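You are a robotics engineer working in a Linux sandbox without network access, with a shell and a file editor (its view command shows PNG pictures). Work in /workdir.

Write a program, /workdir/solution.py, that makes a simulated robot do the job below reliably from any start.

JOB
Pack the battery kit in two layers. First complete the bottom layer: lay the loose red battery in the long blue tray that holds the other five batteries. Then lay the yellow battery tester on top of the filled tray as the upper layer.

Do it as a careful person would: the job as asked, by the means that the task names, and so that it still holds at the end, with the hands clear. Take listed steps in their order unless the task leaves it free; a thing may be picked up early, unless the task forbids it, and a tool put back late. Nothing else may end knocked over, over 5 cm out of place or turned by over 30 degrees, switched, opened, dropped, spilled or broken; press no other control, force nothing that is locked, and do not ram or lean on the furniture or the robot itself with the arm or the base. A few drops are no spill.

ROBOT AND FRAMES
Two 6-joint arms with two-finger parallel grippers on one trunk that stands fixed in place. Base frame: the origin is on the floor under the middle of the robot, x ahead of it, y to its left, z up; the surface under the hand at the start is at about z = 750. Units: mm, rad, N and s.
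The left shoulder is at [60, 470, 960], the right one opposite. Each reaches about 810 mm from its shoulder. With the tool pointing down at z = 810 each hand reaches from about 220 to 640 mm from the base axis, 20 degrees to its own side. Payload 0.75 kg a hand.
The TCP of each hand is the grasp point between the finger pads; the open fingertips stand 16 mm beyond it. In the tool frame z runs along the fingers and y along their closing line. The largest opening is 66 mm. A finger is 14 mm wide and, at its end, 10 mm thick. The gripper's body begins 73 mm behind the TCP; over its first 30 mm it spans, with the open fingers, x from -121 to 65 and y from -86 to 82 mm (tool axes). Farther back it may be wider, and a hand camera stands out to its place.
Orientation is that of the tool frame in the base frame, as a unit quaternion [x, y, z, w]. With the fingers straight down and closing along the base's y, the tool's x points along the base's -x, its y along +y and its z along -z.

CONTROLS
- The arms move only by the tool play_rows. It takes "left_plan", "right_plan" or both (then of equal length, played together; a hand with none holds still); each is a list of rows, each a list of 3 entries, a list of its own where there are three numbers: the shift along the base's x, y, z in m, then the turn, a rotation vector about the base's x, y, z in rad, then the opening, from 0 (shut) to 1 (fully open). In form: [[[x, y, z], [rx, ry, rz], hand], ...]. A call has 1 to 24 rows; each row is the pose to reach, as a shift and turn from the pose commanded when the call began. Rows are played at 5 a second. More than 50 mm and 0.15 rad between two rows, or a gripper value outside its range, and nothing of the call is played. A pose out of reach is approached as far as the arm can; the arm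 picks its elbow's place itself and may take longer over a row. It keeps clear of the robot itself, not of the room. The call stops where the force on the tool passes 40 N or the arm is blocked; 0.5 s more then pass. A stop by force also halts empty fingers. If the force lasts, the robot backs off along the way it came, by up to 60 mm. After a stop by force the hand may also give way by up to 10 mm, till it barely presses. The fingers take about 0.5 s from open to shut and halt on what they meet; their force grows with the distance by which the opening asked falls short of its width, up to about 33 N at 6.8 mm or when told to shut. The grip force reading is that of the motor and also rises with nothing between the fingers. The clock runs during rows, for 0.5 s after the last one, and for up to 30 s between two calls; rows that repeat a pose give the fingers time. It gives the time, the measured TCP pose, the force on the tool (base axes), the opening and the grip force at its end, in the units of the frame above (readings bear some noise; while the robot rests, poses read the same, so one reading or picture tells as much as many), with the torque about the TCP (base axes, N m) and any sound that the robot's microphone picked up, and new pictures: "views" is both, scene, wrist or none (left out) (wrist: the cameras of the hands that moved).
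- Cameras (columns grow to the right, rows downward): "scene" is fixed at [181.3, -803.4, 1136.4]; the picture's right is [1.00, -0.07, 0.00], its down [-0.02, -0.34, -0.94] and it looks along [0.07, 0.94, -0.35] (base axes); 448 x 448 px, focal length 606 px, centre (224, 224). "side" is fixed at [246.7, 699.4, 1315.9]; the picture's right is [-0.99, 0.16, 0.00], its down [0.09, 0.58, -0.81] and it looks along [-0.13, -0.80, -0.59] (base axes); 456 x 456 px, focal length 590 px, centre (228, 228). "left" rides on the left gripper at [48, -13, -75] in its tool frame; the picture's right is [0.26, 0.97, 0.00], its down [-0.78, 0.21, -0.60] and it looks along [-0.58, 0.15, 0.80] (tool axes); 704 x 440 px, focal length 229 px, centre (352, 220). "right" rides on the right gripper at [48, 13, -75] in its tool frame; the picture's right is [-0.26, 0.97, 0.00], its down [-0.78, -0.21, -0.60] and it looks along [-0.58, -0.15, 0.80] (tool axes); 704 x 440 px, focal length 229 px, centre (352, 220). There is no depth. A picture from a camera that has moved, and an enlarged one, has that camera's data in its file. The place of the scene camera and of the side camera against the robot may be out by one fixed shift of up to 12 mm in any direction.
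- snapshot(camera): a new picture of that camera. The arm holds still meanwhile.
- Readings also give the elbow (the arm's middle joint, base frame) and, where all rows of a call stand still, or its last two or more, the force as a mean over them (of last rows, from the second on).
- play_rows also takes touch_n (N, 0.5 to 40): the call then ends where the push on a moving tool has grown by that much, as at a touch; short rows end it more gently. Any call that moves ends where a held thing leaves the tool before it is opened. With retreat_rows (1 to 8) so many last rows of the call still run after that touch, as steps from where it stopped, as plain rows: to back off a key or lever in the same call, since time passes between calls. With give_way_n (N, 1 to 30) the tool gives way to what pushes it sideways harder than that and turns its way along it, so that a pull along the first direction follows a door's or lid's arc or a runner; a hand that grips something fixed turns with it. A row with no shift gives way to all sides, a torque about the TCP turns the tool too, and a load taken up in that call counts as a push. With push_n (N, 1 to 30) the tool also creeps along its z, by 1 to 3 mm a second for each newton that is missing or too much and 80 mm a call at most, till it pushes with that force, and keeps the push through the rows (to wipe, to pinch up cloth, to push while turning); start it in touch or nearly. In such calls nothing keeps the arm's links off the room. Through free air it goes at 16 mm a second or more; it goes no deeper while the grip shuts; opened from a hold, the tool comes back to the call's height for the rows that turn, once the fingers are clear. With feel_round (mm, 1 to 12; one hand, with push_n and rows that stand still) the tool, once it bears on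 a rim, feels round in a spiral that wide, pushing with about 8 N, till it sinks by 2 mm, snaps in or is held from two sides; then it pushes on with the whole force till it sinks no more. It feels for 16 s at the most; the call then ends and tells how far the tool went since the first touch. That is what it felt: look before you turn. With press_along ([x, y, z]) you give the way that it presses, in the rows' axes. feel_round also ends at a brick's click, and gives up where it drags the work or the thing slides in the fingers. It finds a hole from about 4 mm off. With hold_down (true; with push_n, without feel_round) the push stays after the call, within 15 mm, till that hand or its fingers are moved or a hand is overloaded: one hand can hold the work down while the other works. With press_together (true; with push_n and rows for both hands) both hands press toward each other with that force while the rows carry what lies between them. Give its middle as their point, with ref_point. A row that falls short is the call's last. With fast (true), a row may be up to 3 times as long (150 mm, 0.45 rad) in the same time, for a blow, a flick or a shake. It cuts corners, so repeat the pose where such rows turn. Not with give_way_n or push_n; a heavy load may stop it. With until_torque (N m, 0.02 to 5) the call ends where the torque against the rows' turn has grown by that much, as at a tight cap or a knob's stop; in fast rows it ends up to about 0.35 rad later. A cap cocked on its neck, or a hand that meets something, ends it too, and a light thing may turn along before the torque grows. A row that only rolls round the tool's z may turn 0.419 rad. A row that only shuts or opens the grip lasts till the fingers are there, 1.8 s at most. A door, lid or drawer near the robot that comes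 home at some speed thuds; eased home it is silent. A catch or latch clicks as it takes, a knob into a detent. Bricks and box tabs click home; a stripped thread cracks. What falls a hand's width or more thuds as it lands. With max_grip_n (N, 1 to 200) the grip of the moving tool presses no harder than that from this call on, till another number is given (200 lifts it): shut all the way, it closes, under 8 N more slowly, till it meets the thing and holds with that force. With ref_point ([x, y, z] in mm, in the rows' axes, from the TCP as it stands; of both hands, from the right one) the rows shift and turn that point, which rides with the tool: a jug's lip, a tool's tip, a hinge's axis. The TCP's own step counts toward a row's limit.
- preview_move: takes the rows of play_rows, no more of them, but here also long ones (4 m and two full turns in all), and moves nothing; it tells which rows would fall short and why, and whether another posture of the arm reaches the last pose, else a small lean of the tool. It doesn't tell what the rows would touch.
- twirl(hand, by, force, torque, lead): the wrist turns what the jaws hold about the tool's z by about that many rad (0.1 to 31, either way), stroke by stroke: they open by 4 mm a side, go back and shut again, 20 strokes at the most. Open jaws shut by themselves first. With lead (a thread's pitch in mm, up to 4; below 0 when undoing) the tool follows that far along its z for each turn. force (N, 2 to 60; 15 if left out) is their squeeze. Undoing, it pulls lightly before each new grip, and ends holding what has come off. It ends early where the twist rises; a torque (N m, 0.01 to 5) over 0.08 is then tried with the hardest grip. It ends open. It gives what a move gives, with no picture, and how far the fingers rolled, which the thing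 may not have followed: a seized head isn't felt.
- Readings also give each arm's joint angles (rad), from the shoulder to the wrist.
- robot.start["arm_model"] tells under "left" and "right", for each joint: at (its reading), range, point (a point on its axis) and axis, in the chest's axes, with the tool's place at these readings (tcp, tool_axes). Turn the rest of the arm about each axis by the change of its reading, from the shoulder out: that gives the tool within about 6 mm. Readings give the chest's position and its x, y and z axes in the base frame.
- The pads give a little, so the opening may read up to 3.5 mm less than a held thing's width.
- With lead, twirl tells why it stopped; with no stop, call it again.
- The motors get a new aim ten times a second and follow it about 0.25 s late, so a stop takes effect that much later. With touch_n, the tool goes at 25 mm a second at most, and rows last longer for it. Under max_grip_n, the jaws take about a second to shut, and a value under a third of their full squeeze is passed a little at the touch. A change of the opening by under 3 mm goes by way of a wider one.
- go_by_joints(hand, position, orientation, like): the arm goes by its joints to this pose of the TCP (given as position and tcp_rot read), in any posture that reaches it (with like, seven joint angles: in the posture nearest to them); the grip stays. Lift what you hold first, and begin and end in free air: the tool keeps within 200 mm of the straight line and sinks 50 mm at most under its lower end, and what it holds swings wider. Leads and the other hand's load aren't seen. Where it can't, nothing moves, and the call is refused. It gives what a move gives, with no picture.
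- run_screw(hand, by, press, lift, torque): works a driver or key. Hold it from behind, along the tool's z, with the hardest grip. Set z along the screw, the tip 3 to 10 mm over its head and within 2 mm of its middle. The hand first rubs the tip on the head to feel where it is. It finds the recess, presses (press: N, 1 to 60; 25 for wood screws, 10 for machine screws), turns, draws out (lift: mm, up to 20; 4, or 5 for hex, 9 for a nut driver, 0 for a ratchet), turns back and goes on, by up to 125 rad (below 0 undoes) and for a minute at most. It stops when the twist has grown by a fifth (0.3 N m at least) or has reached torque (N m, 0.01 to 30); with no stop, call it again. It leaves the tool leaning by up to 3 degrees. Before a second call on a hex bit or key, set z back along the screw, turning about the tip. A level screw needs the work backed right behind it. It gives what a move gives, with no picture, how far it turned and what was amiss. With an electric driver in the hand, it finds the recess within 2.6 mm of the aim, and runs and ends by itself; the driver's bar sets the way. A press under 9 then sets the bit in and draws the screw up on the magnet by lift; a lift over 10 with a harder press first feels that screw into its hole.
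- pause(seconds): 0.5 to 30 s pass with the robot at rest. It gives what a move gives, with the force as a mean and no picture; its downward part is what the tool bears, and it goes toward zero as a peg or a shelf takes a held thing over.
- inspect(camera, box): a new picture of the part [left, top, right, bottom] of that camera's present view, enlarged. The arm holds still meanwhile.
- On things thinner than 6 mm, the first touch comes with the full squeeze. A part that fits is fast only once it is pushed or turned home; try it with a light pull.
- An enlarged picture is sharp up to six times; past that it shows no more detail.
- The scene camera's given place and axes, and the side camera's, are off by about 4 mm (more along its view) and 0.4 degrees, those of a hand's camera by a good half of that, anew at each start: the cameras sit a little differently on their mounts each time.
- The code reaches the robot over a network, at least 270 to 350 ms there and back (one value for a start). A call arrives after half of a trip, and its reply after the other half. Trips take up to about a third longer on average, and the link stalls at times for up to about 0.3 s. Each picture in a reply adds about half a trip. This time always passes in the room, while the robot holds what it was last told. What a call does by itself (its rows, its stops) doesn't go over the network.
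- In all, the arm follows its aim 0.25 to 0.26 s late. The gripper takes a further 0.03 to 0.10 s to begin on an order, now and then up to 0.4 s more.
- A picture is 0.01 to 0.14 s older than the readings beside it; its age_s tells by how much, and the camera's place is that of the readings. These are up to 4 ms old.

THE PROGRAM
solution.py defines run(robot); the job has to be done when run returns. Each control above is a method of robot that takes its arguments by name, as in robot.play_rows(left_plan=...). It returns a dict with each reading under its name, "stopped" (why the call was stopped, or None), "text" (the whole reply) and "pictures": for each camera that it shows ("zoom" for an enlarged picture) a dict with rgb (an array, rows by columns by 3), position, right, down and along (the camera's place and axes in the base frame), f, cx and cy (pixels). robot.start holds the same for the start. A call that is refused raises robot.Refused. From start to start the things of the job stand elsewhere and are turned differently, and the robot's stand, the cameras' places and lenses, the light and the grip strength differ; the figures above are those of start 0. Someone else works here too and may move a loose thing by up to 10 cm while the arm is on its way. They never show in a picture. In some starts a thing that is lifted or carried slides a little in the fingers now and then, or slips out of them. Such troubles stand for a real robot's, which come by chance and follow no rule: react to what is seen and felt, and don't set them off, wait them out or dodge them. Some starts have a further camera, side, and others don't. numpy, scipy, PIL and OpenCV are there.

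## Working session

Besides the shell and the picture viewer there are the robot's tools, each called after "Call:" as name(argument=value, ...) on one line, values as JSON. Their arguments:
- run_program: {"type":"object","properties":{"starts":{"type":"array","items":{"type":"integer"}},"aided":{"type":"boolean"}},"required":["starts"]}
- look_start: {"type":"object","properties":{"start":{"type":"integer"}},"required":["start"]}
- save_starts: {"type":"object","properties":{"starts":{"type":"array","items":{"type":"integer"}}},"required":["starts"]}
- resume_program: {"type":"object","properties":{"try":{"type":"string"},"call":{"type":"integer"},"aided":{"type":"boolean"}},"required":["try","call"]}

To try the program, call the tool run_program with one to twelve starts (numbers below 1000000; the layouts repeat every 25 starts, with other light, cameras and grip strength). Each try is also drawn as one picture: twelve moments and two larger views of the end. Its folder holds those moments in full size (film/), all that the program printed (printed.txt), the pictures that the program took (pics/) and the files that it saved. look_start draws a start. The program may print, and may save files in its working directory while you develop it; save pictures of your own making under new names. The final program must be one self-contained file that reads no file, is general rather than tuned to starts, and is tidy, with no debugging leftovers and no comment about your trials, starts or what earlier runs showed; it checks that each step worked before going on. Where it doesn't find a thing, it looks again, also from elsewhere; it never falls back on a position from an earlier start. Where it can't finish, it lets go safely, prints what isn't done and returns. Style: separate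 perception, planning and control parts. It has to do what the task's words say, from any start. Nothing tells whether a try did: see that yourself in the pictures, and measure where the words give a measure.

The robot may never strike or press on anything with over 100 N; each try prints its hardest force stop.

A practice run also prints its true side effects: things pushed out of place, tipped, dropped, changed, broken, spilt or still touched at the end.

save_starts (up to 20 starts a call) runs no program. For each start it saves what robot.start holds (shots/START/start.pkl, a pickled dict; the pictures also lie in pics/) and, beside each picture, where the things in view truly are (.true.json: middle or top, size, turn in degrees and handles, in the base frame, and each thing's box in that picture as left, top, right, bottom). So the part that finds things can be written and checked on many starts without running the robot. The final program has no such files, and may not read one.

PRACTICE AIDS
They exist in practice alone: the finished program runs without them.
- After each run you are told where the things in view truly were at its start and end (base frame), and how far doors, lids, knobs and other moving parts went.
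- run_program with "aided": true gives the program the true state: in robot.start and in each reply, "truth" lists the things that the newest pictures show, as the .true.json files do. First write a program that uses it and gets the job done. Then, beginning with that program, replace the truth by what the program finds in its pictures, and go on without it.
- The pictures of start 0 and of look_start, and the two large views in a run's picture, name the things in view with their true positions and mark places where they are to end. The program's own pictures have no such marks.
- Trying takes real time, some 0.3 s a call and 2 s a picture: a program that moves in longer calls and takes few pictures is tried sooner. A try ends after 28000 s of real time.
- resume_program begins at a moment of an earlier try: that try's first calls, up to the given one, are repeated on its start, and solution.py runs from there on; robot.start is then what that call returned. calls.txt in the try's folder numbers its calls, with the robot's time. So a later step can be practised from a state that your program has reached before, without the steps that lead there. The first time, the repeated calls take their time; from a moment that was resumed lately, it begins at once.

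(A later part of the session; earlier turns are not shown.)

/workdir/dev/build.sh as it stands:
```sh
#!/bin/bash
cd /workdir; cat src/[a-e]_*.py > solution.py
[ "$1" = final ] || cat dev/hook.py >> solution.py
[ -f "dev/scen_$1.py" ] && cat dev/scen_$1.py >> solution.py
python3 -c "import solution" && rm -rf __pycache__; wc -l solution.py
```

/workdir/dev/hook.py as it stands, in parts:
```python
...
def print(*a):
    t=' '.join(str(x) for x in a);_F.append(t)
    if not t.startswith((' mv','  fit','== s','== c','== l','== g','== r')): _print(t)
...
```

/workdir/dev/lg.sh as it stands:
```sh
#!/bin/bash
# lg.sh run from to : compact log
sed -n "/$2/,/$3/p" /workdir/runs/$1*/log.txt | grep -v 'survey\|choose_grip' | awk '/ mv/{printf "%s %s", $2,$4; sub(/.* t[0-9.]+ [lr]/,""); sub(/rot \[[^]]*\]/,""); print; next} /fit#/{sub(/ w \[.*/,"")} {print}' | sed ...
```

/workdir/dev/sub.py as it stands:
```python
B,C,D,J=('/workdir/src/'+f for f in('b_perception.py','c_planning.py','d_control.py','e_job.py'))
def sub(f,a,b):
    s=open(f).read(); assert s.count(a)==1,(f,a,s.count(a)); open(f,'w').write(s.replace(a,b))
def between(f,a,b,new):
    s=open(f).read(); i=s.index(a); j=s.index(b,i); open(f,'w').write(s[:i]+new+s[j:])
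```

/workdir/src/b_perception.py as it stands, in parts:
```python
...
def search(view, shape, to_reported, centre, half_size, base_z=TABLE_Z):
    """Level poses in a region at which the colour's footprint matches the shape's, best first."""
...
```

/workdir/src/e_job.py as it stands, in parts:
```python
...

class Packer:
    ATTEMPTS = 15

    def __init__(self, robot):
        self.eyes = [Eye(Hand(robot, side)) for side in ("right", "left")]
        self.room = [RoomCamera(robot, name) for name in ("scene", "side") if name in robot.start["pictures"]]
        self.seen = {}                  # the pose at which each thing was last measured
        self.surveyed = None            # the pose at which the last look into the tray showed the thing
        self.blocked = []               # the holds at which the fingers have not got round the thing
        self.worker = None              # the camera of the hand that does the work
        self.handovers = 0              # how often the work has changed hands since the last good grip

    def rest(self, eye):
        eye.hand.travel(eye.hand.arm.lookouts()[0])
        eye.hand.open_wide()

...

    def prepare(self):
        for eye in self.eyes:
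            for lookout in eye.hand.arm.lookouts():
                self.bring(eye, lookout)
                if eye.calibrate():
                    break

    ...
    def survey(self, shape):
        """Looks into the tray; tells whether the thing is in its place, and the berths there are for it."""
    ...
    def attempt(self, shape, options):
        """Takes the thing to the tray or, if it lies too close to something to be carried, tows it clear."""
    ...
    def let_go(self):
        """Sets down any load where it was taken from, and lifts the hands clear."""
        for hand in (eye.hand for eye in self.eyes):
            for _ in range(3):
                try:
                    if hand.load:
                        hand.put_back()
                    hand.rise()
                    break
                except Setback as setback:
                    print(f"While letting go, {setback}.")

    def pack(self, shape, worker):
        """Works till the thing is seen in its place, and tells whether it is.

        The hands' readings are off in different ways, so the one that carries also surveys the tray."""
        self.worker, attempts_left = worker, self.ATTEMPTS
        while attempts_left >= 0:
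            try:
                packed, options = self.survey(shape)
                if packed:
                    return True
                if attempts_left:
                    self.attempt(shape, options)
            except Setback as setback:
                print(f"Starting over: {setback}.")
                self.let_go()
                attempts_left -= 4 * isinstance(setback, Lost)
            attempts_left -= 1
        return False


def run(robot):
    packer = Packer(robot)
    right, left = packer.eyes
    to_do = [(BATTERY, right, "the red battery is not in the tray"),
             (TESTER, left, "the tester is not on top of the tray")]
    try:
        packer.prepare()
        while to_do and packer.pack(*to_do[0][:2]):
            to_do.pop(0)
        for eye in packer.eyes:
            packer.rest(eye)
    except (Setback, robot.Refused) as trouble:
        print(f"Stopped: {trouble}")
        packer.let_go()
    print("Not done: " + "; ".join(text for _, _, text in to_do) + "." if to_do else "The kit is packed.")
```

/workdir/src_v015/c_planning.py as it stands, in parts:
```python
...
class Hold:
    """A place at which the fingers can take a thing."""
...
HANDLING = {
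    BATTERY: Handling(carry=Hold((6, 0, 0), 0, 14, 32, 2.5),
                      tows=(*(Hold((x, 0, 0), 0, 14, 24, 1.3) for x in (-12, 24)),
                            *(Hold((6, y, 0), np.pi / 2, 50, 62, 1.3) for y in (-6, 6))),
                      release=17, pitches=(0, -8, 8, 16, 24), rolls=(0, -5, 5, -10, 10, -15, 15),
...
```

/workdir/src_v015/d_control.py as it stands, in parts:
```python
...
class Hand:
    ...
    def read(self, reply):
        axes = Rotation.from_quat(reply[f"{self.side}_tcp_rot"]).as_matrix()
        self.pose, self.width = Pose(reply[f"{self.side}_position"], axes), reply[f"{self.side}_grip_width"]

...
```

Call:
run_program(starts=[62,28,29,31,36,39])

```text
start 62: the program ran to its end; ended at 180 s after 94 calls; force stops 0; side effects: none; picture: runs/017_start62/film.png
truly, at the start (base frame, mm): rechargeable battery middle [349.0, -342.0, 757.0], turned -28.0 degrees; battery tray top [312.0, -106.0, 753.0], turned -85.0 degrees; battery tester middle [328.0, 139.0, 763.0], turned 147.0 degrees; battery tray middle [312.0, -106.0, 760.0], turned -85.0 degrees; rechargeable battery middle [311.0, -27.0, 761.0], turned -83.0 degrees; rechargeable battery middle [302.0, -46.0, 761.0], turned -81.0 degrees; rechargeable battery middle [313.0, -79.0, 761.0], turned -102.0 degrees; battery tester button middle [351.0, 174.0, 778.0], slid to -0.0 (shut 0.0, open 2.0); rechargeable battery middle [306.0, -119.0, 761.0], turned -79.0 degrees; rechargeable battery middle [317.0, -179.0, 761.0], turned -61.0 degrees; sponge middle [568.0, -425.0, 766.0]; red game controller right stick middle [621.0, -281.0, 801.0], turned to 0.0 degrees (shut -22.0, open 22.0); usb stick middle [548.0, 180.0, 754.0], turned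 -74.0 degrees; solid state drive middle [600.0, 35.0, 753.0], turned -104.0 degrees; marker pen middle [575.0, -90.0, 759.0], turned -102.0 degrees; red game controller direction pad middle [619.0, -229.0, 794.0], slid to -0.0 (shut 0.0, open 2.0)
truly, at the end (base frame, mm): rechargeable battery middle [310.0, -148.0, 761.0], turned -75.0 degrees; battery tray top [312.0, -106.0, 753.0], turned -85.0 degrees; battery tester middle [313.0, -100.0, 781.0], turned -174.0 degrees; battery tray middle [312.0, -106.0, 760.0], turned -85.0 degrees; rechargeable battery middle [318.0, -180.0, 761.0], turned -62.0 degrees; rechargeable battery middle [306.0, -116.0, 761.0], turned -77.0 degrees; sponge middle [568.0, -425.0, 766.0]; battery tester button middle [309.0, -58.0, 796.0], slid to -0.0 (shut 0.0, open 2.0); rechargeable battery middle [313.0, -79.0, 761.0], turned -102.0 degrees; red game controller right stick middle [621.0, -281.0, 801.0], turned to 0.0 degrees (shut -22.0, open 22.0); rechargeable battery middle [302.0, -46.0, 761.0], turned -81.0 degrees; red game controller direction pad middle [619.0, -229.0, 794.0], slid to -0.0 (shut 0.0, open 2.0); red game controller middle [607.0, -255.0, 771.0], turned -90.0 degrees; rechargeable battery middle [311.0, -27.0, 761.0], turned -83.0 degrees; mug middle [610.0, -555.0, 797.0], turned -150.0 degrees; red game controller left stick middle [643.0, -203.0, 796.0], turned to 0.0 degrees (shut -22.0, open 22.0)
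truly, parts that move: battery tester button slides from 0 (shut) to 2 (open) mm: -0 at the start, -0 to -0 on the way, -0 at the end; red game controller right stick turns from -22 (shut) to 22 (open) degrees: 0 at the start, 0 to 0 on the way, 0 at the end; red game controller direction pad slides from 0 (shut) to 2 (open) mm: -0 at the start, -0 to -0 on the way, -0 at the end; red game controller left stick turns from -22 (shut) to 22 (open) degrees: 0 at the start, 0 to 0 on the way, 0 at the end; print button slides from 0 (shut) to 2 (open) mm: -0 at the start, -0 to -0 on the way, -0 at the end; clone button slides from 0 (shut) to 2 (open) mm: -0 at the start, -0 to -0 on the way, -0 at the end; red game controller button 2 slides from 0 (shut) to 2 (open) mm: -0 at the start, -0 to -0 on the way, -0 at the end; duplicator power switch turns from -9 (shut) to 9 (open) degrees: -9 at the start, -9 to -9 on the way, -9 at the end
== packed battery True [-43.1  18.5  11.7] 100 [0.1 0. ]
== packed tester True [ 6.6 -1.7 18.9] 0 [-0.5  0.2]
The kit is packed.

start 28: the program ran to its end; ended at 199 s after 101 calls; force stops 0; side effects: none; picture: runs/017_start28/film.png
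truly, at the start (base frame, mm): rechargeable battery middle [222.0, -169.0, 757.0], turned -179.0 degrees; battery tray top [340.0, -103.0, 753.0], turned -104.0 degrees; battery tester middle [253.0, 118.0, 763.0], turned -117.0 degrees; battery tray middle [340.0, -103.0, 760.0], turned -104.0 degrees; usb stick middle [448.0, 180.0, 754.0], turned -74.0 degrees; solid state drive middle [500.0, 35.0, 753.0], turned -104.0 degrees; rechargeable battery middle [365.0, -28.0, 761.0], turned -102.0 degrees; red game controller right stick middle [521.0, -281.0, 801.0], turned to 0.0 degrees (shut -22.0, open 22.0); rechargeable battery middle [351.0, -43.0, 761.0], turned -100.0 degrees; battery charger middle [540.0, 180.0, 763.0], turned -96.0 degrees; red game controller button 3 middle [530.0, -307.0, 791.0], slid to -0.0 (shut 0.0, open 2.0); red game controller direction pad middle [519.0, -229.0, 794.0], slid to -0.0 (shut 0.0, open 2.0); red game controller home button middle [530.0, -255.0, 791.0], slid to -0.0 (shut 0.0, open 2.0); red game controller button 4 middle [541.0, -296.0, 789.0], slid to -0.0 (shut 0.0, open 2.0); red game controller button 2 middle [541.0, -318.0, 789.0], slid to -0.0 (shut 0.0, open 2.0); duplicator power switch middle [564.0, -49.0, 810.0], turned to -9.0 degrees (shut -9.0, open 9.0)
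truly, at the end (base frame, mm): rechargeable battery middle [325.0, -145.0, 761.0], turned 81.0 degrees; battery tray top [340.0, -103.0, 753.0], turned -104.0 degrees; battery tester middle [346.0, -103.0, 781.0], turned -11.0 degrees; battery tray middle [340.0, -103.0, 760.0], turned -104.0 degrees; sponge middle [468.0, -425.0, 766.0]; battery tester button middle [339.0, -144.0, 796.0], slid to -0.0 (shut 0.0, open 2.0); rechargeable battery middle [320.0, -177.0, 761.0], turned -84.0 degrees; red game controller right stick middle [521.0, -281.0, 801.0], turned to 0.0 degrees (shut -22.0, open 22.0); red game controller button 2 middle [541.0, -318.0, 789.0], slid to -0.0 (shut 0.0, open 2.0); red game controller direction pad middle [519.0, -229.0, 794.0], slid to -0.0 (shut 0.0, open 2.0); red game controller middle [507.0, -255.0, 771.0], turned -90.0 degrees; rechargeable battery middle [331.0, -112.0, 761.0], turned -98.0 degrees; mug middle [510.0, -555.0, 797.0], turned -150.0 degrees; print button middle [582.0, -446.0, 803.0], slid to -0.0 (shut 0.0, open 2.0); red game controller right shoulder button middle [564.0, -304.0, 773.0], slid to -0.0 (shut 0.0, open 2.0); usb stick middle [448.0, 180.0, 754.0], turned -74.0 degrees
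truly, parts that move: red game controller right stick turns from -22 (shut) to 22 (open) degrees: 0 at the start, 0 to 0 on the way, 0 at the end; red game controller button 3 slides from 0 (shut) to 2 (open) mm: -0 at the start, -0 to -0 on the way, -0 at the end; red game controller direction pad slides from 0 (shut) to 2 (open) mm: -0 at the start, -0 to -0 on the way, -0 at the end; red game controller home button slides from 0 (shut) to 2 (open) mm: -0 at the start, -0 to -0 on the way, -0 at the end; red game controller button 4 slides from 0 (shut) to 2 (open) mm: -0 at the start, -0 to -0 on the way, -0 at the end; red game controller button 2 slides from 0 (shut) to 2 (open) mm: -0 at the start, -0 to -0 on the way, -0 at the end; duplicator power switch turns from -9 (shut) to 9 (open) degrees: -9 at the start, -9 to -9 on the way, -9 at the end; red game controller button 1 slides from 0 (shut) to 2 (open) mm: -0 at the start, -0 to -0 on the way, -0 at the end
== packed battery False [-92.1  99.6   5.9] -166 [-0.1 -0. ]
== packed battery True [-43.5   3.   11.4] 94 [0.7 0. ]
== packed tester True [ 1.8 -4.8 18.1] -177 [0.2 0.5]
The kit is packed.

start 29: the program ran to its end; ended at 172 s after 91 calls; force stops 0; side effects: none; picture: runs/017_start29/film.png
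truly, at the start (base frame, mm): rechargeable battery middle [323.0, -265.0, 757.0], turned 118.0 degrees; battery tray top [285.0, -3.0, 753.0], turned 74.0 degrees; battery tester middle [337.0, 215.0, 763.0], turned 113.0 degrees; battery tray middle [285.0, -3.0, 760.0], turned 74.0 degrees; red game controller direction pad middle [569.0, -179.0, 794.0], slid to -0.0 (shut 0.0, open 2.0); red game controller right stick middle [571.0, -231.0, 801.0], turned to 0.0 degrees (shut -22.0, open 22.0); rechargeable battery middle [271.0, -63.0, 761.0], turned 78.0 degrees; rechargeable battery middle [257.0, -77.0, 761.0], turned 76.0 degrees; red game controller middle [557.0, -205.0, 771.0], turned -90.0 degrees; red game controller left stick middle [593.0, -153.0, 796.0], turned to 0.0 degrees (shut -22.0, open 22.0); rechargeable battery middle [274.0, -28.0, 761.0], turned 57.0 degrees; rechargeable battery middle [307.0, 66.0, 761.0], turned 98.0 degrees; marker pen middle [525.0, -40.0, 759.0], turned -102.0 degrees; clone button middle [610.0, -100.0, 811.0], slid to -0.0 (shut 0.0, open 2.0); rechargeable battery middle [295.0, 7.0, 761.0], turned 80.0 degrees; battery tester button middle [376.0, 231.0, 778.0], slid to -0.0 (shut 0.0, open 2.0)
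truly, at the end (base frame, mm): rechargeable battery middle [301.0, 34.0, 761.0], turned 84.0 degrees; battery tray top [285.0, -3.0, 753.0], turned 74.0 degrees; battery tester middle [285.0, -7.0, 781.0], turned -16.0 degrees; battery tray middle [285.0, -3.0, 760.0], turned 74.0 degrees; sponge middle [518.0, -375.0, 766.0]; mug middle [560.0, -505.0, 797.0], turned -150.0 degrees; red game controller right stick middle [571.0, -231.0, 801.0], turned to 0.0 degrees (shut -22.0, open 22.0); rechargeable battery middle [307.0, 68.0, 761.0], turned 96.0 degrees; rechargeable battery middle [257.0, -77.0, 761.0], turned 76.0 degrees; battery tester button middle [273.0, -48.0, 795.0], slid to -0.0 (shut 0.0, open 2.0); lid middle [620.0, -605.0, 960.0], turned -90.0 degrees; print button middle [632.0, -396.0, 803.0], slid to -0.0 (shut 0.0, open 2.0); rechargeable battery middle [271.0, -63.0, 761.0], turned 78.0 degrees; red game controller direction pad middle [569.0, -179.0, 794.0], slid to -0.0 (shut 0.0, open 2.0); red game controller middle [557.0, -205.0, 771.0], turned -90.0 degrees; battery charger middle [590.0, 230.0, 763.0], turned -96.0 degrees
truly, parts that move: red game controller direction pad slides from 0 (shut) to 2 (open) mm: -0 at the start, -0 to -0 on the way, -0 at the end; red game controller right stick turns from -22 (shut) to 22 (open) degrees: 0 at the start, 0 to 0 on the way, 0 at the end; red game controller left stick turns from -22 (shut) to 22 (open) degrees: 0 at the start, 0 to 0 on the way, 0 at the end; clone button slides from 0 (shut) to 2 (open) mm: -0 at the start, -0 to -0 on the way, -0 at the end; battery tester button slides from 0 (shut) to 2 (open) mm: -0 at the start, -0 to -0 on the way, -0 at the end; print button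 slides from 0 (shut) to 2 (open) mm: -0 at the start, -0 to -0 on the way, -0 at the end; duplicator power switch turns from -9 (shut) to 9 (open) degrees: -9 at the start, -9 to -9 on the way, -9 at the end; red game controller button 2 slides from 0 (shut) to 2 (open) mm: -0 at the start, -0 to -0 on the way, -0 at the end
== packed battery True [41.5 -6.8 10.4] 100 [0.8 0. ]
== packed tester True [-4.2 -0.7 18. ] -180 [-0.5 -0.1]
The kit is packed.

start 31: the program ran to its end; ended at 202 s after 103 calls; force stops 0; side effects: none; picture: runs/017_start31/film.png
truly, at the start (base frame, mm): rechargeable battery middle [433.0, -251.0, 757.0], turned -159.0 degrees; battery tray top [387.0, -47.0, 753.0], turned 38.0 degrees; battery tester middle [468.0, 178.0, 763.0], turned 176.0 degrees; battery tray middle [387.0, -47.0, 760.0], turned 38.0 degrees; rechargeable battery middle [342.0, -88.0, 761.0], turned 42.0 degrees; rechargeable battery middle [321.0, -91.0, 761.0], turned 40.0 degrees; rechargeable battery middle [364.0, -61.0, 761.0], turned 22.0 degrees; rechargeable battery middle [401.0, -45.0, 761.0], turned 44.0 degrees; battery tester button middle [471.0, 220.0, 778.0], slid to -0.0 (shut 0.0, open 2.0); rechargeable battery middle [445.0, -3.0, 761.0], turned 62.0 degrees; red game controller direction pad middle [619.0, -229.0, 794.0], slid to -0.0 (shut 0.0, open 2.0); red game controller right stick middle [621.0, -281.0, 801.0], turned to 0.0 degrees (shut -22.0, open 22.0); marker pen middle [575.0, -90.0, 759.0], turned -102.0 degrees; red game controller middle [607.0, -255.0, 771.0], turned -90.0 degrees; red game controller left stick middle [643.0, -203.0, 796.0], turned to 0.0 degrees (shut -22.0, open 22.0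); clone button middle [660.0, -150.0, 811.0], slid to -0.0 (shut 0.0, open 2.0)
truly, at the end (base frame, mm): rechargeable battery middle [421.0, -28.0, 761.0], turned -132.0 degrees; battery tray top [387.0, -47.0, 753.0], turned 39.0 degrees; battery tester middle [390.0, -44.0, 780.0], turned 132.0 degrees; battery tray middle [387.0, -47.0, 760.0], turned 39.0 degrees; sponge middle [568.0, -425.0, 766.0]; rechargeable battery middle [321.0, -91.0, 761.0], turned 41.0 degrees; rechargeable battery middle [342.0, -88.0, 761.0], turned 43.0 degrees; red game controller right stick middle [621.0, -281.0, 801.0], turned to 0.0 degrees (shut -22.0, open 22.0); rechargeable battery middle [364.0, -61.0, 761.0], turned 22.0 degrees; usb stick middle [548.0, 180.0, 754.0], turned -74.0 degrees; red game controller direction pad middle [619.0, -229.0, 794.0], slid to -0.0 (shut 0.0, open 2.0); red game controller middle [607.0, -255.0, 771.0], turned -90.0 degrees; rechargeable battery middle [398.0, -48.0, 761.0], turned 47.0 degrees; mug middle [610.0, -555.0, 797.0], turned -150.0 degrees; battery tester button middle [422.0, -16.0, 795.0], slid to -0.0 (shut 0.0, open 2.0); print button middle [682.0, -446.0, 803.0], slid to -0.0 (shut 0.0, open 2.0)
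truly, parts that move: battery tester button slides from 0 (shut) to 2 (open) mm: -0 at the start, -0 to -0 on the way, -0 at the end; red game controller direction pad slides from 0 (shut) to 2 (open) mm: -0 at the start, -0 to -0 on the way, -0 at the end; red game controller right stick turns from -22 (shut) to 22 (open) degrees: 0 at the start, 0 to 0 on the way, 0 at the end; red game controller left stick turns from -22 (shut) to 22 (open) degrees: 0 at the start, 0 to 0 on the way, 0 at the end; clone button slides from 0 (shut) to 2 (open) mm: -0 at the start, -0 to -0 on the way, -0 at the end; duplicator power switch turns from -9 (shut) to 9 (open) degrees: -9 at the start, -9 to -9 on the way, -9 at the end; red game controller button 3 slides from 0 (shut) to 2 (open) mm: -0 at the start, -0 to -0 on the way, -0 at the end; red game controller button 2 slides from 0 (shut) to 2 (open) mm: -0 at the start, -0 to -0 on the way, -0 at the end
== packed battery True [38.2 -4.8 11.1] -80 [0.7 0.1]
== packed tester True [ 4.   2.  17.5] 3 [ 0. -1.]
The kit is packed.

start 36: the program ran to its end; ended at 192 s after 104 calls; force stops 1, the hardest at 40 N; side effects: none; picture: runs/017_start36/film.png
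truly, at the start (base frame, mm): rechargeable battery middle [410.0, -255.0, 757.0], turned -120.0 degrees; battery tray top [353.0, -30.0, 753.0], turned -81.0 degrees; battery tester middle [311.0, 209.0, 763.0], turned 1.0 degrees; battery tray middle [353.0, -30.0, 760.0], turned -81.0 degrees; rechargeable battery middle [363.0, -102.0, 761.0], turned -57.0 degrees; battery tester button middle [312.0, 167.0, 778.0], slid to -0.0 (shut 0.0, open 2.0); rechargeable battery middle [346.0, 49.0, 761.0], turned -79.0 degrees; rechargeable battery middle [339.0, 30.0, 761.0], turned -77.0 degrees; rechargeable battery middle [348.0, -43.0, 761.0], turned -75.0 degrees; rechargeable battery middle [352.0, -3.0, 761.0], turned -98.0 degrees; red game controller right stick middle [621.0, -231.0, 801.0], turned to 0.0 degrees (shut -22.0, open 22.0); red game controller direction pad middle [619.0, -179.0, 794.0], slid to -0.0 (shut 0.0, open 2.0); red game controller middle [607.0, -205.0, 771.0], turned -90.0 degrees; red game controller left stick middle [643.0, -153.0, 796.0], turned to 0.0 degrees (shut -22.0, open 22.0); marker pen middle [575.0, -40.0, 759.0], turned -102.0 degrees; sponge middle [568.0, -375.0, 766.0]
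truly, at the end (base frame, mm): rechargeable battery middle [354.0, -72.0, 761.0], turned -70.0 degrees; battery tray top [353.0, -30.0, 753.0], turned -81.0 degrees; battery tester middle [351.0, -28.0, 781.0], turned 10.0 degrees; battery tray middle [353.0, -30.0, 760.0], turned -81.0 degrees; sponge middle [568.0, -375.0, 766.0]; rechargeable battery middle [364.0, -103.0, 761.0], turned -58.0 degrees; battery tester button middle [359.0, -69.0, 796.0], slid to -0.0 (shut 0.0, open 2.0); usb stick middle [548.0, 230.0, 754.0], turned -74.0 degrees; mug middle [610.0, -505.0, 797.0], turned -150.0 degrees; red game controller right stick middle [621.0, -231.0, 801.0], turned to 0.0 degrees (shut -22.0, open 22.0); rechargeable battery middle [348.0, -42.0, 761.0], turned -74.0 degrees; rechargeable battery middle [346.0, 49.0, 761.0], turned -79.0 degrees; rechargeable battery middle [339.0, 29.0, 761.0], turned -77.0 degrees; red game controller middle [607.0, -205.0, 771.0], turned -90.0 degrees; red game controller direction pad middle [619.0, -179.0, 794.0], slid to -0.0 (shut 0.0, open 2.0); print button middle [682.0, -396.0, 803.0], slid to -0.0 (shut 0.0, open 2.0)
truly, parts that move: battery tester button slides from 0 (shut) to 2 (open) mm: -0 at the start, -0 to -0 on the way, -0 at the end; red game controller right stick turns from -22 (shut) to 22 (open) degrees: 0 at the start, 0 to 0 on the way, 0 at the end; red game controller direction pad slides from 0 (shut) to 2 (open) mm: -0 at the start, -0 to -0 on the way, -0 at the end; red game controller left stick turns from -22 (shut) to 22 (open) degrees: 0 at the start, 0 to 0 on the way, 0 at the end; print button slides from 0 (shut) to 2 (open) mm: -0 at the start, -0 to -0 on the way, -0 at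 the end; duplicator power switch turns from -9 (shut) to 9 (open) degrees: -9 at the start, -9 to -9 on the way, -9 at the end; clone button slides from 0 (shut) to 2 (open) mm: -0 at the start, -0 to -0 on the way, -0 at the end; red game controller button 3 slides from 0 (shut) to 2 (open) mm: -0 at the start, -0 to -0 on the way, -0 at the end
   !! 33 stopped in row 1 (right hand): the force on the tool passed its limit at 40 
== packed battery True [-42.4  18.2  11.5] 100 [ 0.3 -0. ]
== packed tester True [ 2.5  0.8 18. ] -180 [-0.  -0.4]
The kit is packed.

start 39: the program ran to its end; ended at 177 s after 92 calls; force stops 0; side effects: none; picture: runs/017_start39/film.png
truly, at the start (base frame, mm): rechargeable battery middle [389.0, -226.0, 757.0], turned 177.0 degrees; battery tray top [322.0, -37.0, 753.0], turned 75.0 degrees; battery tester middle [268.0, 266.0, 763.0], turned 111.0 degrees; battery tray middle [322.0, -37.0, 760.0], turned 75.0 degrees; rechargeable battery middle [343.0, 33.0, 761.0], turned 99.0 degrees; usb stick middle [498.0, 230.0, 754.0], turned -74.0 degrees; battery tester button middle [307.0, 281.0, 778.0], slid to -0.0 (shut 0.0, open 2.0); rechargeable battery middle [332.0, -27.0, 761.0], turned 81.0 degrees; solid state drive middle [550.0, 85.0, 753.0], turned -104.0 degrees; rechargeable battery middle [295.0, -112.0, 761.0], turned 77.0 degrees; rechargeable battery middle [310.0, -97.0, 761.0], turned 79.0 degrees; rechargeable battery middle [312.0, -62.0, 761.0], turned 58.0 degrees; duplicator power switch middle [614.0, 1.0, 810.0], turned to -9.0 degrees (shut -9.0, open 9.0); marker pen middle [525.0, -40.0, 759.0], turned -102.0 degrees; battery charger middle [590.0, 230.0, 763.0],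 turned -96.0 degrees; clone button middle [610.0, -100.0, 811.0], slid to -0.0 (shut 0.0, open 2.0)
truly, at the end (base frame, mm): rechargeable battery middle [337.0, 1.0, 761.0], turned 84.0 degrees; battery tray top [322.0, -37.0, 753.0], turned 75.0 degrees; battery tester middle [323.0, -45.0, 781.0], turned -19.0 degrees; battery tray middle [322.0, -37.0, 760.0], turned 75.0 degrees; sponge middle [518.0, -375.0, 766.0]; usb stick middle [498.0, 230.0, 754.0], turned -74.0 degrees; battery tester button middle [309.0, -85.0, 796.0], slid to -0.0 (shut 0.0, open 2.0); rechargeable battery middle [295.0, -112.0, 761.0], turned 77.0 degrees; mug middle [560.0, -505.0, 797.0], turned -150.0 degrees; rechargeable battery middle [310.0, -97.0, 761.0], turned 79.0 degrees; red game controller right stick middle [571.0, -231.0, 801.0], turned to 0.0 degrees (shut -22.0, open 22.0); lid middle [620.0, -605.0, 960.0], turned -90.0 degrees; print button middle [632.0, -396.0, 803.0], slid to -0.0 (shut 0.0, open 2.0); red game controller home button middle [580.0, -205.0, 791.0], slid to -0.0 (shut 0.0, open 2.0); rechargeable battery middle [312.0, -62.0, 761.0], turned 58.0 degrees; red game controller direction pad middle [569.0, -179.0, 794.0], slid to -0.0 (shut 0.0, open 2.0)
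truly, parts that move: battery tester button slides from 0 (shut) to 2 (open) mm: -0 at the start, -0 to -0 on the way, -0 at the end; duplicator power switch turns from -9 (shut) to 9 (open) degrees: -9 at the start, -9 to -9 on the way, -9 at the end; clone button slides from 0 (shut) to 2 (open) mm: -0 at the start, -0 to -0 on the way, -0 at the end; red game controller direction pad slides from 0 (shut) to 2 (open) mm: -0 at the start, -0 to -0 on the way, -0 at the end; red game controller right stick turns from -22 (shut) to 22 (open) degrees: 0 at the start, 0 to 0 on the way, 0 at the end; red game controller home button slides from 0 (shut) to 2 (open) mm: -0 at the start, -0 to -0 on the way, -0 at the end; red game controller left stick turns from -22 (shut) to 22 (open) degrees: 0 at the start, 0 to 0 on the way, 0 at the end; print button slides from 0 (shut) to 2 (open) mm: -0 at the start, -0 to -0 on the way, -0 at the end
== packed battery True [40.7 -6.  10.1] 100 [ 0.3 -0. ]
== packed tester True [-7.  -2.3 18.5] 177 [-0.   0.2]
The kit is packed.
```

```bash
cd /workdir/dev && ./lg.sh 017_start36 "shut_on" "packed battery" | head -32; grep -n "^3[0-5]\b" ../runs/017_start36/calls.txt | cut -c1-330; python3 t_cells.py 017 | sed 's/np.float64//g'
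```

```text
== shut_on -> 12.5
c35 r [ 412.1 -254.5 825.8] err [ 0.8 0.3 -1.2] F [-0.3, 0.0, -10.6] w 13.0 
 fit#34 c36 battery z2.4 sup 0.88 lk 0.0 vis 0.46 str 1.5 t [ 6.1 -0.2 9.8] yaw 179.9 tilt [ 0.1 -0. ] dz 0.0
c37 r [ 375.6 -134. 827.8] err [ 5. -0. 13.5] F [-10.0, -10.0, 0.4] w 13.0 
 fit#35 c38 battery z1.0 sup 0.92 lk 0.0 vis 0.41 str 0.6 t [ 5.8 -0.4 10.3] yaw -179.7 tilt [-0.6 -0.1] dz -0.0
 fit#36 c38 tray z1.0 sup 1.00 lk 1.0 vis 0.75 str 1.0 t [350.6 -27.5 750.1] yaw 100.4 tilt [-0.1 0. ] dz 1.4
c39 r [351. -68.4 828.1] err [ 0.7 0.5 -1.1] F [-9.1, -15.2, 0.3] w 13.0 
 fit#37 c40 battery z1.0 sup 0.83 lk 0.0 vis 0.39 str 0.7 t [ 6.3 -0.2 9.1] yaw -179.8 tilt [ 0.1 -0. ] dz 0.0
 fit#38 c40 tray z1.0 sup 1.00 lk 1.0 vis 0.64 str 0.6 t [351.6 -26.1 750. ] yaw 100.4 tilt [-0. 0.1] dz 1.0
c41 r [353.3 -67.4 797.7] err [-0.3 1.9 3.2] F [2.2, 2.7, 5.3] w 13.0 
c42 r [353.3 -67.4 797.7] err [-0.8 0.7 -0.5] F [0.8, 2.5, 4.7] w 13.0 
 fit#39 c43 battery z1.0 sup 0.88 lk 0.0 vis 0.40 str 0.1 t [6.2 0.1 9.3] yaw 179.9 tilt [0.2 0. ] dz -0.0
 fit#40 c43 tray z1.0 sup 0.98 lk 1.0 vis 0.60 str 0.3 t [351.9 -26.7 750. ] yaw 100.3 tilt [ 0. -0.] dz 1.0
c44 r [352.5 -66.6 789.3] err [-0.8 -1.4 -0.4] F [-3.0, -2.0, 5.0] w 13.0 
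c45 r [353.5 -68.1 771.1] err [-0.6 -0. -0.2] F [-2.2, -1.7, 5.4] w 13.0 T
== lower -> -0.2 13.0
c48 r [353.9 -68.1 846.8] err [ 2.1 2.4 -0.8] F [-0.4, 0.1, -7.3] w 16.6 
== release -> 16.6
c49 r [349.6 -27. 885. ] err [ 4.7 2.7 18.3] F [-11.4, -18.0, -3.2] w 16.6 
 fit#41 c52 tray z2.3 sup 1.00 lk 1.0 vis 1.00 str 0.6 t [351.5 -26.7 750. ] yaw 100.3 tilt [ 0. -0.1] dz 0.4
== gap [ 9. 6. 10.7] 85
 fit#42 c54 battery z4.6 sup 0.98 lk 0.7 vis 1.00 str 0.4 t [347.4 -70.1 759.3] yaw 20.2 tilt [-0.2 0. ] dz 0.4
 fit#43 c54 battery z4.6 sup 0.96 lk 0.7 vis 1.00 str 0.5 t [346.7 -69.6 761.4] yaw -159.9 tilt [0.3 0. ] dz 0.4
== packed battery True [-42.4 18.2 11.5] 100 [ 0.3 -0. ]
== shut_on -> 49.6
c81 l [311.9 209.5 827.9] err [-0.9 0.8 -1.5] F [0.3, -0.8, -11.7] w 49.6 
 fit#64 c82 tester z1.3 sup 0.88 lk 1.0 vis 0.83 str 1.5 t [ 2.4 0.6 22. ] yaw 179.6 tilt [10.2 -1.2] dz 0.0
c83 l [325.1 122.3 832.7] err [ 5.5 -0.7 9.8] F [-8.7, 11.7, 1.0] w 49.6 
 fit#65 c84 tester z1.0 sup 0.84 lk 1.0 vis 0.79 str 0.5 t [ 3.4 0.2 21.4] yaw 179.9 tilt [10.2 -0. ] dz 0.0
 fit#66 c84 tray z1.0 sup 1.00 lk 1.0 vis 0.18 str 0.4 t [360. -31.3 750. ] yaw 103.7 tilt [0. 0.] dz 0.0
c85 l [356.3 -25.6 832.3] err [ 0.9 1.7 -3.1] F [-12.3, 20.7, -1.2] w 49.6 
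 fit#67 c86 tester z1.0 sup 0.90 lk 1.0 vis 0.81 str 1.0 t [ 2.5 0.5 22. ] yaw 179.6 tilt [10.6 -0.7] dz -0.0
30:30 49.1 s play_rows
31:31 51.9 s play_rows
32:32 54.0 s play_rows
33:33 55.1 s play_rows
34:34 56.4 s play_rows
35:35 59.1 s play_rows
017_start28 [-41.    6.   10.7] 95 {'yellow': (-74.6), 'blue': (-12.2), 'orange': (27.4)} moved {'yellow': (-4.2), 'blue': (1.5), 'orange': (0.8)} red [-43.1   -3.65]
017_start29 [42.  -6.  10.7] 100 {'yellow': (76.1), 'blue': (13.7), 'orange': (-29.4)} moved {'yellow': (1.3), 'blue': (0.3), 'orange': (-0.1)} red [ 42.73 -13.65]
017_start31 [42.  -6.  10.7] 100 {'yellow': (75.5), 'orange': (-26.2)} moved {'yellow': (0.3), 'orange': (-0.0)} red [37.5   0.86]
017_start36 [-41.    6.   10.7] 100 {'yellow': (-78.6), 'blue': (-9.7), 'orange': (28.4)} moved {'yellow': (-0.8), 'orange': (0.2)} red [-41.49  11.11]
017_start39 [42.  -6.  10.7] 100 {'yellow': (76.5), 'blue': (14.9), 'orange': (-28.3)} moved {'yellow': (1.4), 'blue': (-2.2), 'orange': (-0.8)} red [ 41.84 -12.99]
017_start62 [-41.    6.   10.7] 100 {'yellow': (-78.6), 'orange': (25.8)} moved {'orange': (0.1)} red [-42.34  11.14]
```

```bash
cd /workdir/dev && grep -n -B14 -A3 "!! 33" ../runs/017_start36/log.txt | sed 's/  */ /g' | cut -c1-170; sed -n 1,30p ../runs/017_start36/log.txt | sed 's/  */ /g' | cut -c1-120 | tail -25
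```

```text
36- fit#29 c22 battery z18.8 sup 0.94 lk 0.6 vis 1.00 str 1.5 t [ 420.3 -264.4 757. ] yaw -29.1 tilt [ 0.1 -0. ] dz 6.6 w [-0.2 0.1]
37-== choose_grip battery -> ('right', (6, 0, 0), 0, 0, 0) 
38- mv c23 t37.7 r [ 420.9 -266.7 868.4] err [-3.9 -3.6 1.1] rot [-0.6 -0.4 -0.3] F [-11.5, -6.5, 0.9] w 66.2 
39- fit#30 c25 battery z3.4 sup 0.98 lk 0.0 vis 1.00 str 0.6 t [ 403.5 -250.3 757. ] yaw 151.3 tilt [0. 0.] dz 0.8 w [-0.2 1.7]
40- fit#31 c25 battery z3.4 sup 0.96 lk 0.7 vis 1.00 str 1.0 t [ 404.3 -250.5 757. ] yaw -28.6 tilt [-0. -0.] dz 3.4 w [-0.1 1.7]
41-== choose_grip battery -> ('right', (6, 0, 0), 0, 0, 0) 
42- mv c26 t42.9 r [ 408.1 -253.6 820.6] err [ 3.4 -0.1 2.9] rot [ 0.3 -0.7 -0.1] F [2.1, 0.2, 5.1] w 31.9 
43- fit#32 c27 battery z3.3 sup 0.93 lk 0.6 vis 1.00 str 0.4 t [ 404.7 -250.4 757. ] yaw -28.6 tilt [ 0. -0.] dz 3.6 w [-0.1 2. ]
44- mv c28 t46.1 r [ 410.1 -253.3 798.1] err [-1.1 -0.3 -2.1] rot [-0.1 0.2 -0.1] F [-3.9, -3.9, 3.2] w 31.9 
45- fit#33 c29 battery z2.9 sup 0.92 lk 0.7 vis 1.00 str 0.4 t [ 404.7 -250.5 757. ] yaw -28.5 tilt [ 0. -0.] dz 3.7 w [0.1 2.2]
46- mv c30 t49.1 r [ 408.9 -253.4 788. ] err [-0.5 0.1 0.5] rot [-0.2 0.2 -0. ] F [-2.1, -1.4, 5.4] w 31.9 
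47- mv c31 t51.9 r [ 410.1 -253.3 765.4] err [0.2 1.3 1.4] rot [ 0.3 -0.3 0.1] F [3.2, 1.7, 5.6] w 31.9 T
48- mv c32 t54.0 r [ 410.1 -252.2 765.4] err [0.1 0.1 0.5] rot [ 0. 0.1 -0.1] F [-2.6, -0.7, 8.6] w 31.9 T
49-== lower -> 0.5 31.9
50: !! 33 stopped in row 1 (right hand): the force on the tool passed its limit at 40 
51-== shut_on -> 12.5
52- mv c35 t59.1 r [ 412.1 -254.5 825.8] err [ 0.8 0.3 -1.2] rot [-0.2 -0.2 -0. ] F [-0.3, 0.0, -10.6] w 13.0 
53- fit#34 c36 battery z2.4 sup 0.88 lk 0.0 vis 0.46 str 1.5 t [ 6.1 -0.2 9.8] yaw 179.9 tilt [ 0.1 -0. ] dz 0.0 w [-0. -0.]
 fit#3 c6 fingers z2.8 sup 0.74 lk 1.0 vis 0.88 str 0.6 t [ 0.2 0.1 -0.2] yaw 0.0 tilt [-0. -0.] dz 0.0 w [ 0. -0.]
 fit#4 c8 tray z2.9 sup 0.95 lk 1.0 vis 0.65 str 0.9 t [347.1 -27.5 750. ] yaw 100.1 tilt [ 0. -0.] dz 2.0 w [0.2 2.1]
 mv c9 t16.3 r [347.1 -27.5 885. ] err [-2.1 -4.4 -1.7] rot [ 0.1 -0.7 0.1] F [-8.9, -16.3, -0.8] w 66.2 
 fit#5 c11 tray z2.0 sup 1.00 lk 1.0 vis 0.84 str 0.4 t [349.6 -27. 750. ] yaw 100.4 tilt [-0. -0.] dz 0.6 w [-0.9 2.4]
== gap [-41. 6. 10.7] 100
== survey battery -> 
 mv c13 t23.3 r [ 290. -380. 1000.] err [2. 4. 2.1] rot [0.3 0.3 0.3] F [10.6, 5.5, -0.2] w 66.2 
 fit#6 c15 battery z7.0 sup 0.24 lk 0.0 vis 0.74 str 0.9 t [ 624.7 -253. 757. ] yaw 106.4 tilt [-0. -0.] dz 0.8 w [0.8 2
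 fit#7 c15 battery z7.0 sup 0.24 lk 0.0 vis 0.74 str 1.1 t [ 625.4 -251.2 757. ] yaw -71.9 tilt [ 0. -0.] dz 0.7 w [1.1 
 fit#8 c15 battery z7.0 sup 0.24 lk 0.0 vis 0.74 str 1.1 t [ 623.4 -251.8 756.8] yaw 107.7 tilt [-0.1 0. ] dz 0.7 w [1.1
 fit#9 c15 battery z7.0 sup 0.24 lk 0.0 vis 0.74 str 1.0 t [ 626.3 -252.3 756.3] yaw -72.6 tilt [0.1 0. ] dz 0.8 w [0.8 
 fit#10 c15 battery z7.0 sup 0.11 lk 0.0 vis 1.00 str 1.2 t [ 632.6 -256. 762.2] yaw 73.7 tilt [ 9.8 -2.2] dz 0.5 w [0.8
 fit#11 c15 battery z7.0 sup 0.09 lk 0.0 vis 1.00 str 1.3 t [ 638.5 -255.2 761.2] yaw -105.9 tilt [-8.6 -0.6] dz 0.8 w [
 fit#12 c15 battery z7.0 sup 0.35 lk 0.0 vis 0.69 str 2.6 t [ 636.4 -253.7 763.1] yaw 113.1 tilt [0.5 0.4] dz 0.2 w [-0.
 fit#13 c15 battery z7.0 sup 0.35 lk 0.0 vis 0.72 str 2.5 t [ 634. -254.3 763.7] yaw -68.5 tilt [-0. -0.4] dz 0.1 w [-0.
 fit#14 c16 battery z7.1 sup 0.24 lk 0.0 vis 1.00 str 0.6 t [ 576. -267.2 757. ] yaw -5.2 tilt [-0. -0.] dz 0.9 w [0.7 1
 fit#15 c16 battery z7.1 sup 0.23 lk 0.0 vis 1.00 str 0.6 t [ 576.6 -271.7 757. ] yaw -179.9 tilt [-0. 0.] dz -0.1 w [0.
 fit#16 c16 battery z7.1 sup 0.24 lk 0.0 vis 1.00 str 0.5 t [ 575.1 -267.4 756.1] yaw -5.4 tilt [-0.1 -0. ] dz 0.8 w [0.
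 fit#17 c16 battery z7.1 sup 0.22 lk 0.0 vis 1.00 str 0.3 t [ 581.9 -270.4 757.6] yaw -179.8 tilt [0. 0.] dz 0.4 w [0.7 
 fit#18 c16 battery z7.1 sup 0.27 lk 0.0 vis 1.00 str 1.5 t [ 563.3 -273.1 764.7] yaw -5.5 tilt [22.4 -1. ] dz -0.2 w [0
 fit#19 c16 battery z7.1 sup 0.20 lk 0.0 vis 1.00 str 0.6 t [ 575.3 -271.5 762.5] yaw 176.1 tilt [-17.9 0.1] dz 0.4 w [0
 fit#20 c16 battery z7.1 sup 0.37 lk 0.0 vis 1.00 str 0.6 t [ 584.6 -272.1 763.1] yaw 5.7 tilt [-15.2 -0.2] dz 0.3 w [0.
 fit#21 c16 battery z7.1 sup 0.16 lk 0.0 vis 1.00 str 1.0 t [ 577.9 -269. 762.5] yaw 176.0 tilt [21.7 0.9] dz 0.4 w [0.7
 fit#22 c19 battery z18.8 sup 0.29 lk 0.0 vis 1.00 str 0.7 t [546.7 245.9 757. ] yaw 107.5 tilt [0. 0.] dz -3.5 w [0.1 0
 fit#23 c19 battery z18.8 sup 0.41 lk 0.0 vis 1.00 str 0.4 t [550.3 246.8 757. ] yaw -74.2 tilt [-0. 0.] dz 1.6 w [-0.1 
```

```bash
cd /workdir/runs && for d in 01[3-7]*; do python3 - $d <<'EOF'
import sys,re
L=open(sys.argv[1]+'/log.txt').read().split('\n')
for i,l in enumerate(L):
    if l.startswith('== shut_on') and 10<float(l.split()[-1])<15:
        lo=[x for x in L[:i] if x.startswith('== lower')][-1].split()[3]
        mv=[x for x in L[:i] if x.startswith(' mv')][-1]
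        f=re.search(r'F \[(.*?)\]',mv).group(1)
        h=[re.search(r' t \[(.*?)\]',x).group(1).split()[2] for x in L[i:i+25] if 'battery z' in x and float(re.search(r' t \[(.*?)\]',x).group(1).split()[2])<100]
        print(sys.argv[1],'lower',lo,'F',f,'held z',h[:5],'!!' in L[i-1])
EOF
done
```

```text
013_start10 lower -0.7 F 0.0, -0.7, 6.6 held z ['9.2', '9.2', '9.2', '9.'] False
013_start15 lower -0.5 F 0.6, 1.1, 6.3 held z ['9.9', '10.4', '10.2', '10.'] False
014_start15 lower -0.4 F 1.1, 1.3, 5.7 held z ['10.4', '10.7', '10.6', '10.2'] False
014_start17 lower -0.1 F -2.7, 0.1, 9.6 held z ['9.7', '10.7', '11.3', '10.2'] False
014_start19 lower -0.2 F 0.4, 1.8, 4.5 held z ['10.3', '12.4', '12.6', '12.8'] False
015_start26 lower 0.5 F -3.0, -1.7, 11.7 held z ['10.8', '11.5', '11.5', '12.2'] False
015_start33 lower -0.9 F 1.7, -0.5, 7.0 held z ['10.', '10.4', '10.9', '10.7'] False
015_start40 lower -0.2 F 0.0, -1.4, 6.4 held z ['10.8', '11.4', '11.4', '11.3'] False
015_start42 lower 0.2 F 2.8, -0.3, 5.8 held z ['11.2', '10.5', '10.9', '10.6'] False
016_start34 lower 0.6 F 2.5, 1.2, 7.0 held z ['13.5', '13.7', '14.2', '14.8'] False
016_start34 lower -2.0 F -2.5, -5.0, 0.7 held z ['10.4', '10.7', '10.8', '10.7'] False
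016_start37 lower -0.1 F 3.5, 1.6, 6.8 held z ['11.4', '12.', '10.9', '10.4'] False
017_start28 lower -0.1 F -0.2, -1.1, 6.3 held z ['15.3', '15.3', '15.3', '15.9'] False
017_start29 lower 0.0 F 0.2, 1.2, 6.3 held z ['11.8', '12.1', '12.3', '12.5'] False
017_start31 lower -0.3 F -0.5, 0.4, 5.6 held z ['10.9', '10.9', '11.', '11.1'] False
017_start36 lower 0.5 F -2.6, -0.7, 8.6 held z ['9.8', '10.3', '9.1', '9.3'] True
017_start39 lower -0.1 F 0.9, 1.6, 4.8 held z ['10.', '11.1', '11.7', '11.8'] False
017_start62 lower -0.1 F 3.9, 1.8, 5.7 held z ['10.9', '11.', '10.8', '10.8'] False
```

```bash
cd /workdir/dev && python3 - <<'EOF'
from sub import *
sub(C,"Hold((6, 0, 0), 0, 14, 32, 2.5)","Hold((6, 0, 0), 0, 14, 32, 3.5)")
sub(C,"0, 14, 24, 1.3)","0, 14, 24, 2.3)")
sub(C,"50, 62, 1.3)","50, 62, 2.3)")
EOF
cd ../runs; for d in 01[57]*; do python3 - $d <<'EOF'
import sys,re,numpy as np
out=[]
for name in('tester','battery'):
  P=[]
  for l in open(sys.argv[1]+'/log.txt'):
    if l.startswith('== shut_on') and P and (float(l.split()[-1])>30)==(name=='tester'): break
    m=re.search(name+r' z\S+ sup (\S+) .* t \[(.*?)\] yaw (\S+)',l)
    if m and float(m.group(1))>0.85:
        t=[float(x) for x in m.group(2).split()]
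        if t[2]>700: P.append(t[:2])
  P=np.array(P);out.append((name,np.round(P[-1]-P[0]).tolist()))
print(sys.argv[1],out)
EOF
done
```

```text
015_start26 [('tester', [-9.0, 5.0]), ('battery', [-2.0, -0.0])]
015_start33 [('tester', [-18.0, 9.0]), ('battery', [-4.0, -6.0])]
015_start40 [('tester', [-3.0, 3.0]), ('battery', [-1.0, 4.0])]
015_start42 [('tester', [19.0, 2.0]), ('battery', [-2.0, -8.0])]
017_start28 [('tester', [2.0, 1.0]), ('battery', [-5.0, 7.0])]
017_start29 [('tester', [-0.0, -4.0]), ('battery', [-4.0, -7.0])]
017_start31 [('tester', [8.0, -2.0]), ('battery', [9.0, 19.0])]
017_start36 [('tester', [-6.0, -1.0]), ('battery', [-16.0, 14.0])]
017_start39 [('tester', [-2.0, -4.0]), ('battery', [7.0, -16.0])]
017_start62 [('tester', [-12.0, -5.0]), ('battery', [-2.0, -2.0])]
```

```bash
cd /workdir/dev && python3 - <<'EOF'
from sub import *
sub(J,'''class Packer:
    ATTEMPTS = 15

    def __init__(self, robot):
''','''class Packer:
    """Does the job step by step; after any setback it lets go and looks at the table anew."""
    ATTEMPTS = 15                       # at each thing
    SEARCH_COST = 5                     # attempts that a fruitless search of the whole table counts for

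    def __init__(self, robot):
        self.troubles = (Setback, robot.Refused)
''')
sub(J,'''                except Setback as setback:
                    print(f"While letting go, {setback}.")
''','''                except self.troubles as trouble:
                    print(f"While letting go: {trouble}.")
''')
between(J,'''        self.worker, attempts_left = worker, self.ATTEMPTS
''','''def run(robot):''','''        self.worker, attempts_left = worker, self.ATTEMPTS
        while attempts_left >= 0:
            try:
                packed, options = self.survey(shape)
                if packed:
                    return True
                if attempts_left:
                    self.attempt(shape, options)
                attempts_left -= 1
            except self.troubles as trouble:
                print(f"Starting over: {trouble}.")
                self.let_go()
                attempts_left -= self.SEARCH_COST if isinstance(trouble, Lost) else 1
        return False


''')
sub(J,'''    except (Setback, robot.Refused) as trouble:
        print(f"Stopped: {trouble}")
''','''    except packer.troubles as trouble:
        print(f"Stopped: {trouble}.")
''')
sub(J,'''    def prepare(self):
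''','''    def prepare(self):
        """Calibrates both hands' cameras, each against the first plain stretch of table."""
''')
EOF
cd .. && dev/build.sh; sed -n '/    def let_go/,$p' src/e_job.py
```

```text
1422 solution.py
    def let_go(self):
        """Sets down any load where it was taken from, and lifts the hands clear."""
        for hand in (eye.hand for eye in self.eyes):
            for _ in range(3):
                try:
                    if hand.load:
                        hand.put_back()
                    hand.rise()
                    break
                except self.troubles as trouble:
                    print(f"While letting go: {trouble}.")

    def pack(self, shape, worker):
        """Works till the thing is seen in its place, and tells whether it is.

        The hands' readings are off in different ways, so the one that carries also surveys the tray."""
        self.worker, attempts_left = worker, self.ATTEMPTS
        while attempts_left >= 0:
            try:
                packed, options = self.survey(shape)
                if packed:
                    return True
                if attempts_left:
                    self.attempt(shape, options)
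                attempts_left -= 1
            except self.troubles as trouble:
                print(f"Starting over: {trouble}.")
                self.let_go()
                attempts_left -= self.SEARCH_COST if isinstance(trouble, Lost) else 1
        return False


def run(robot):
    packer = Packer(robot)
    right, left = packer.eyes
    to_do = [(BATTERY, right, "the red battery is not in the tray"),
             (TESTER, left, "the tester is not on top of the tray")]
    try:
        packer.prepare()
        while to_do and packer.pack(*to_do[0][:2]):
            to_do.pop(0)
        for eye in packer.eyes:
            packer.rest(eye)
    except packer.troubles as trouble:
        print(f"Stopped: {trouble}.")
        packer.let_go()
    print("Not done: " + "; ".join(text for _, _, text in to_do) + "." if to_do else "The kit is packed.")
```

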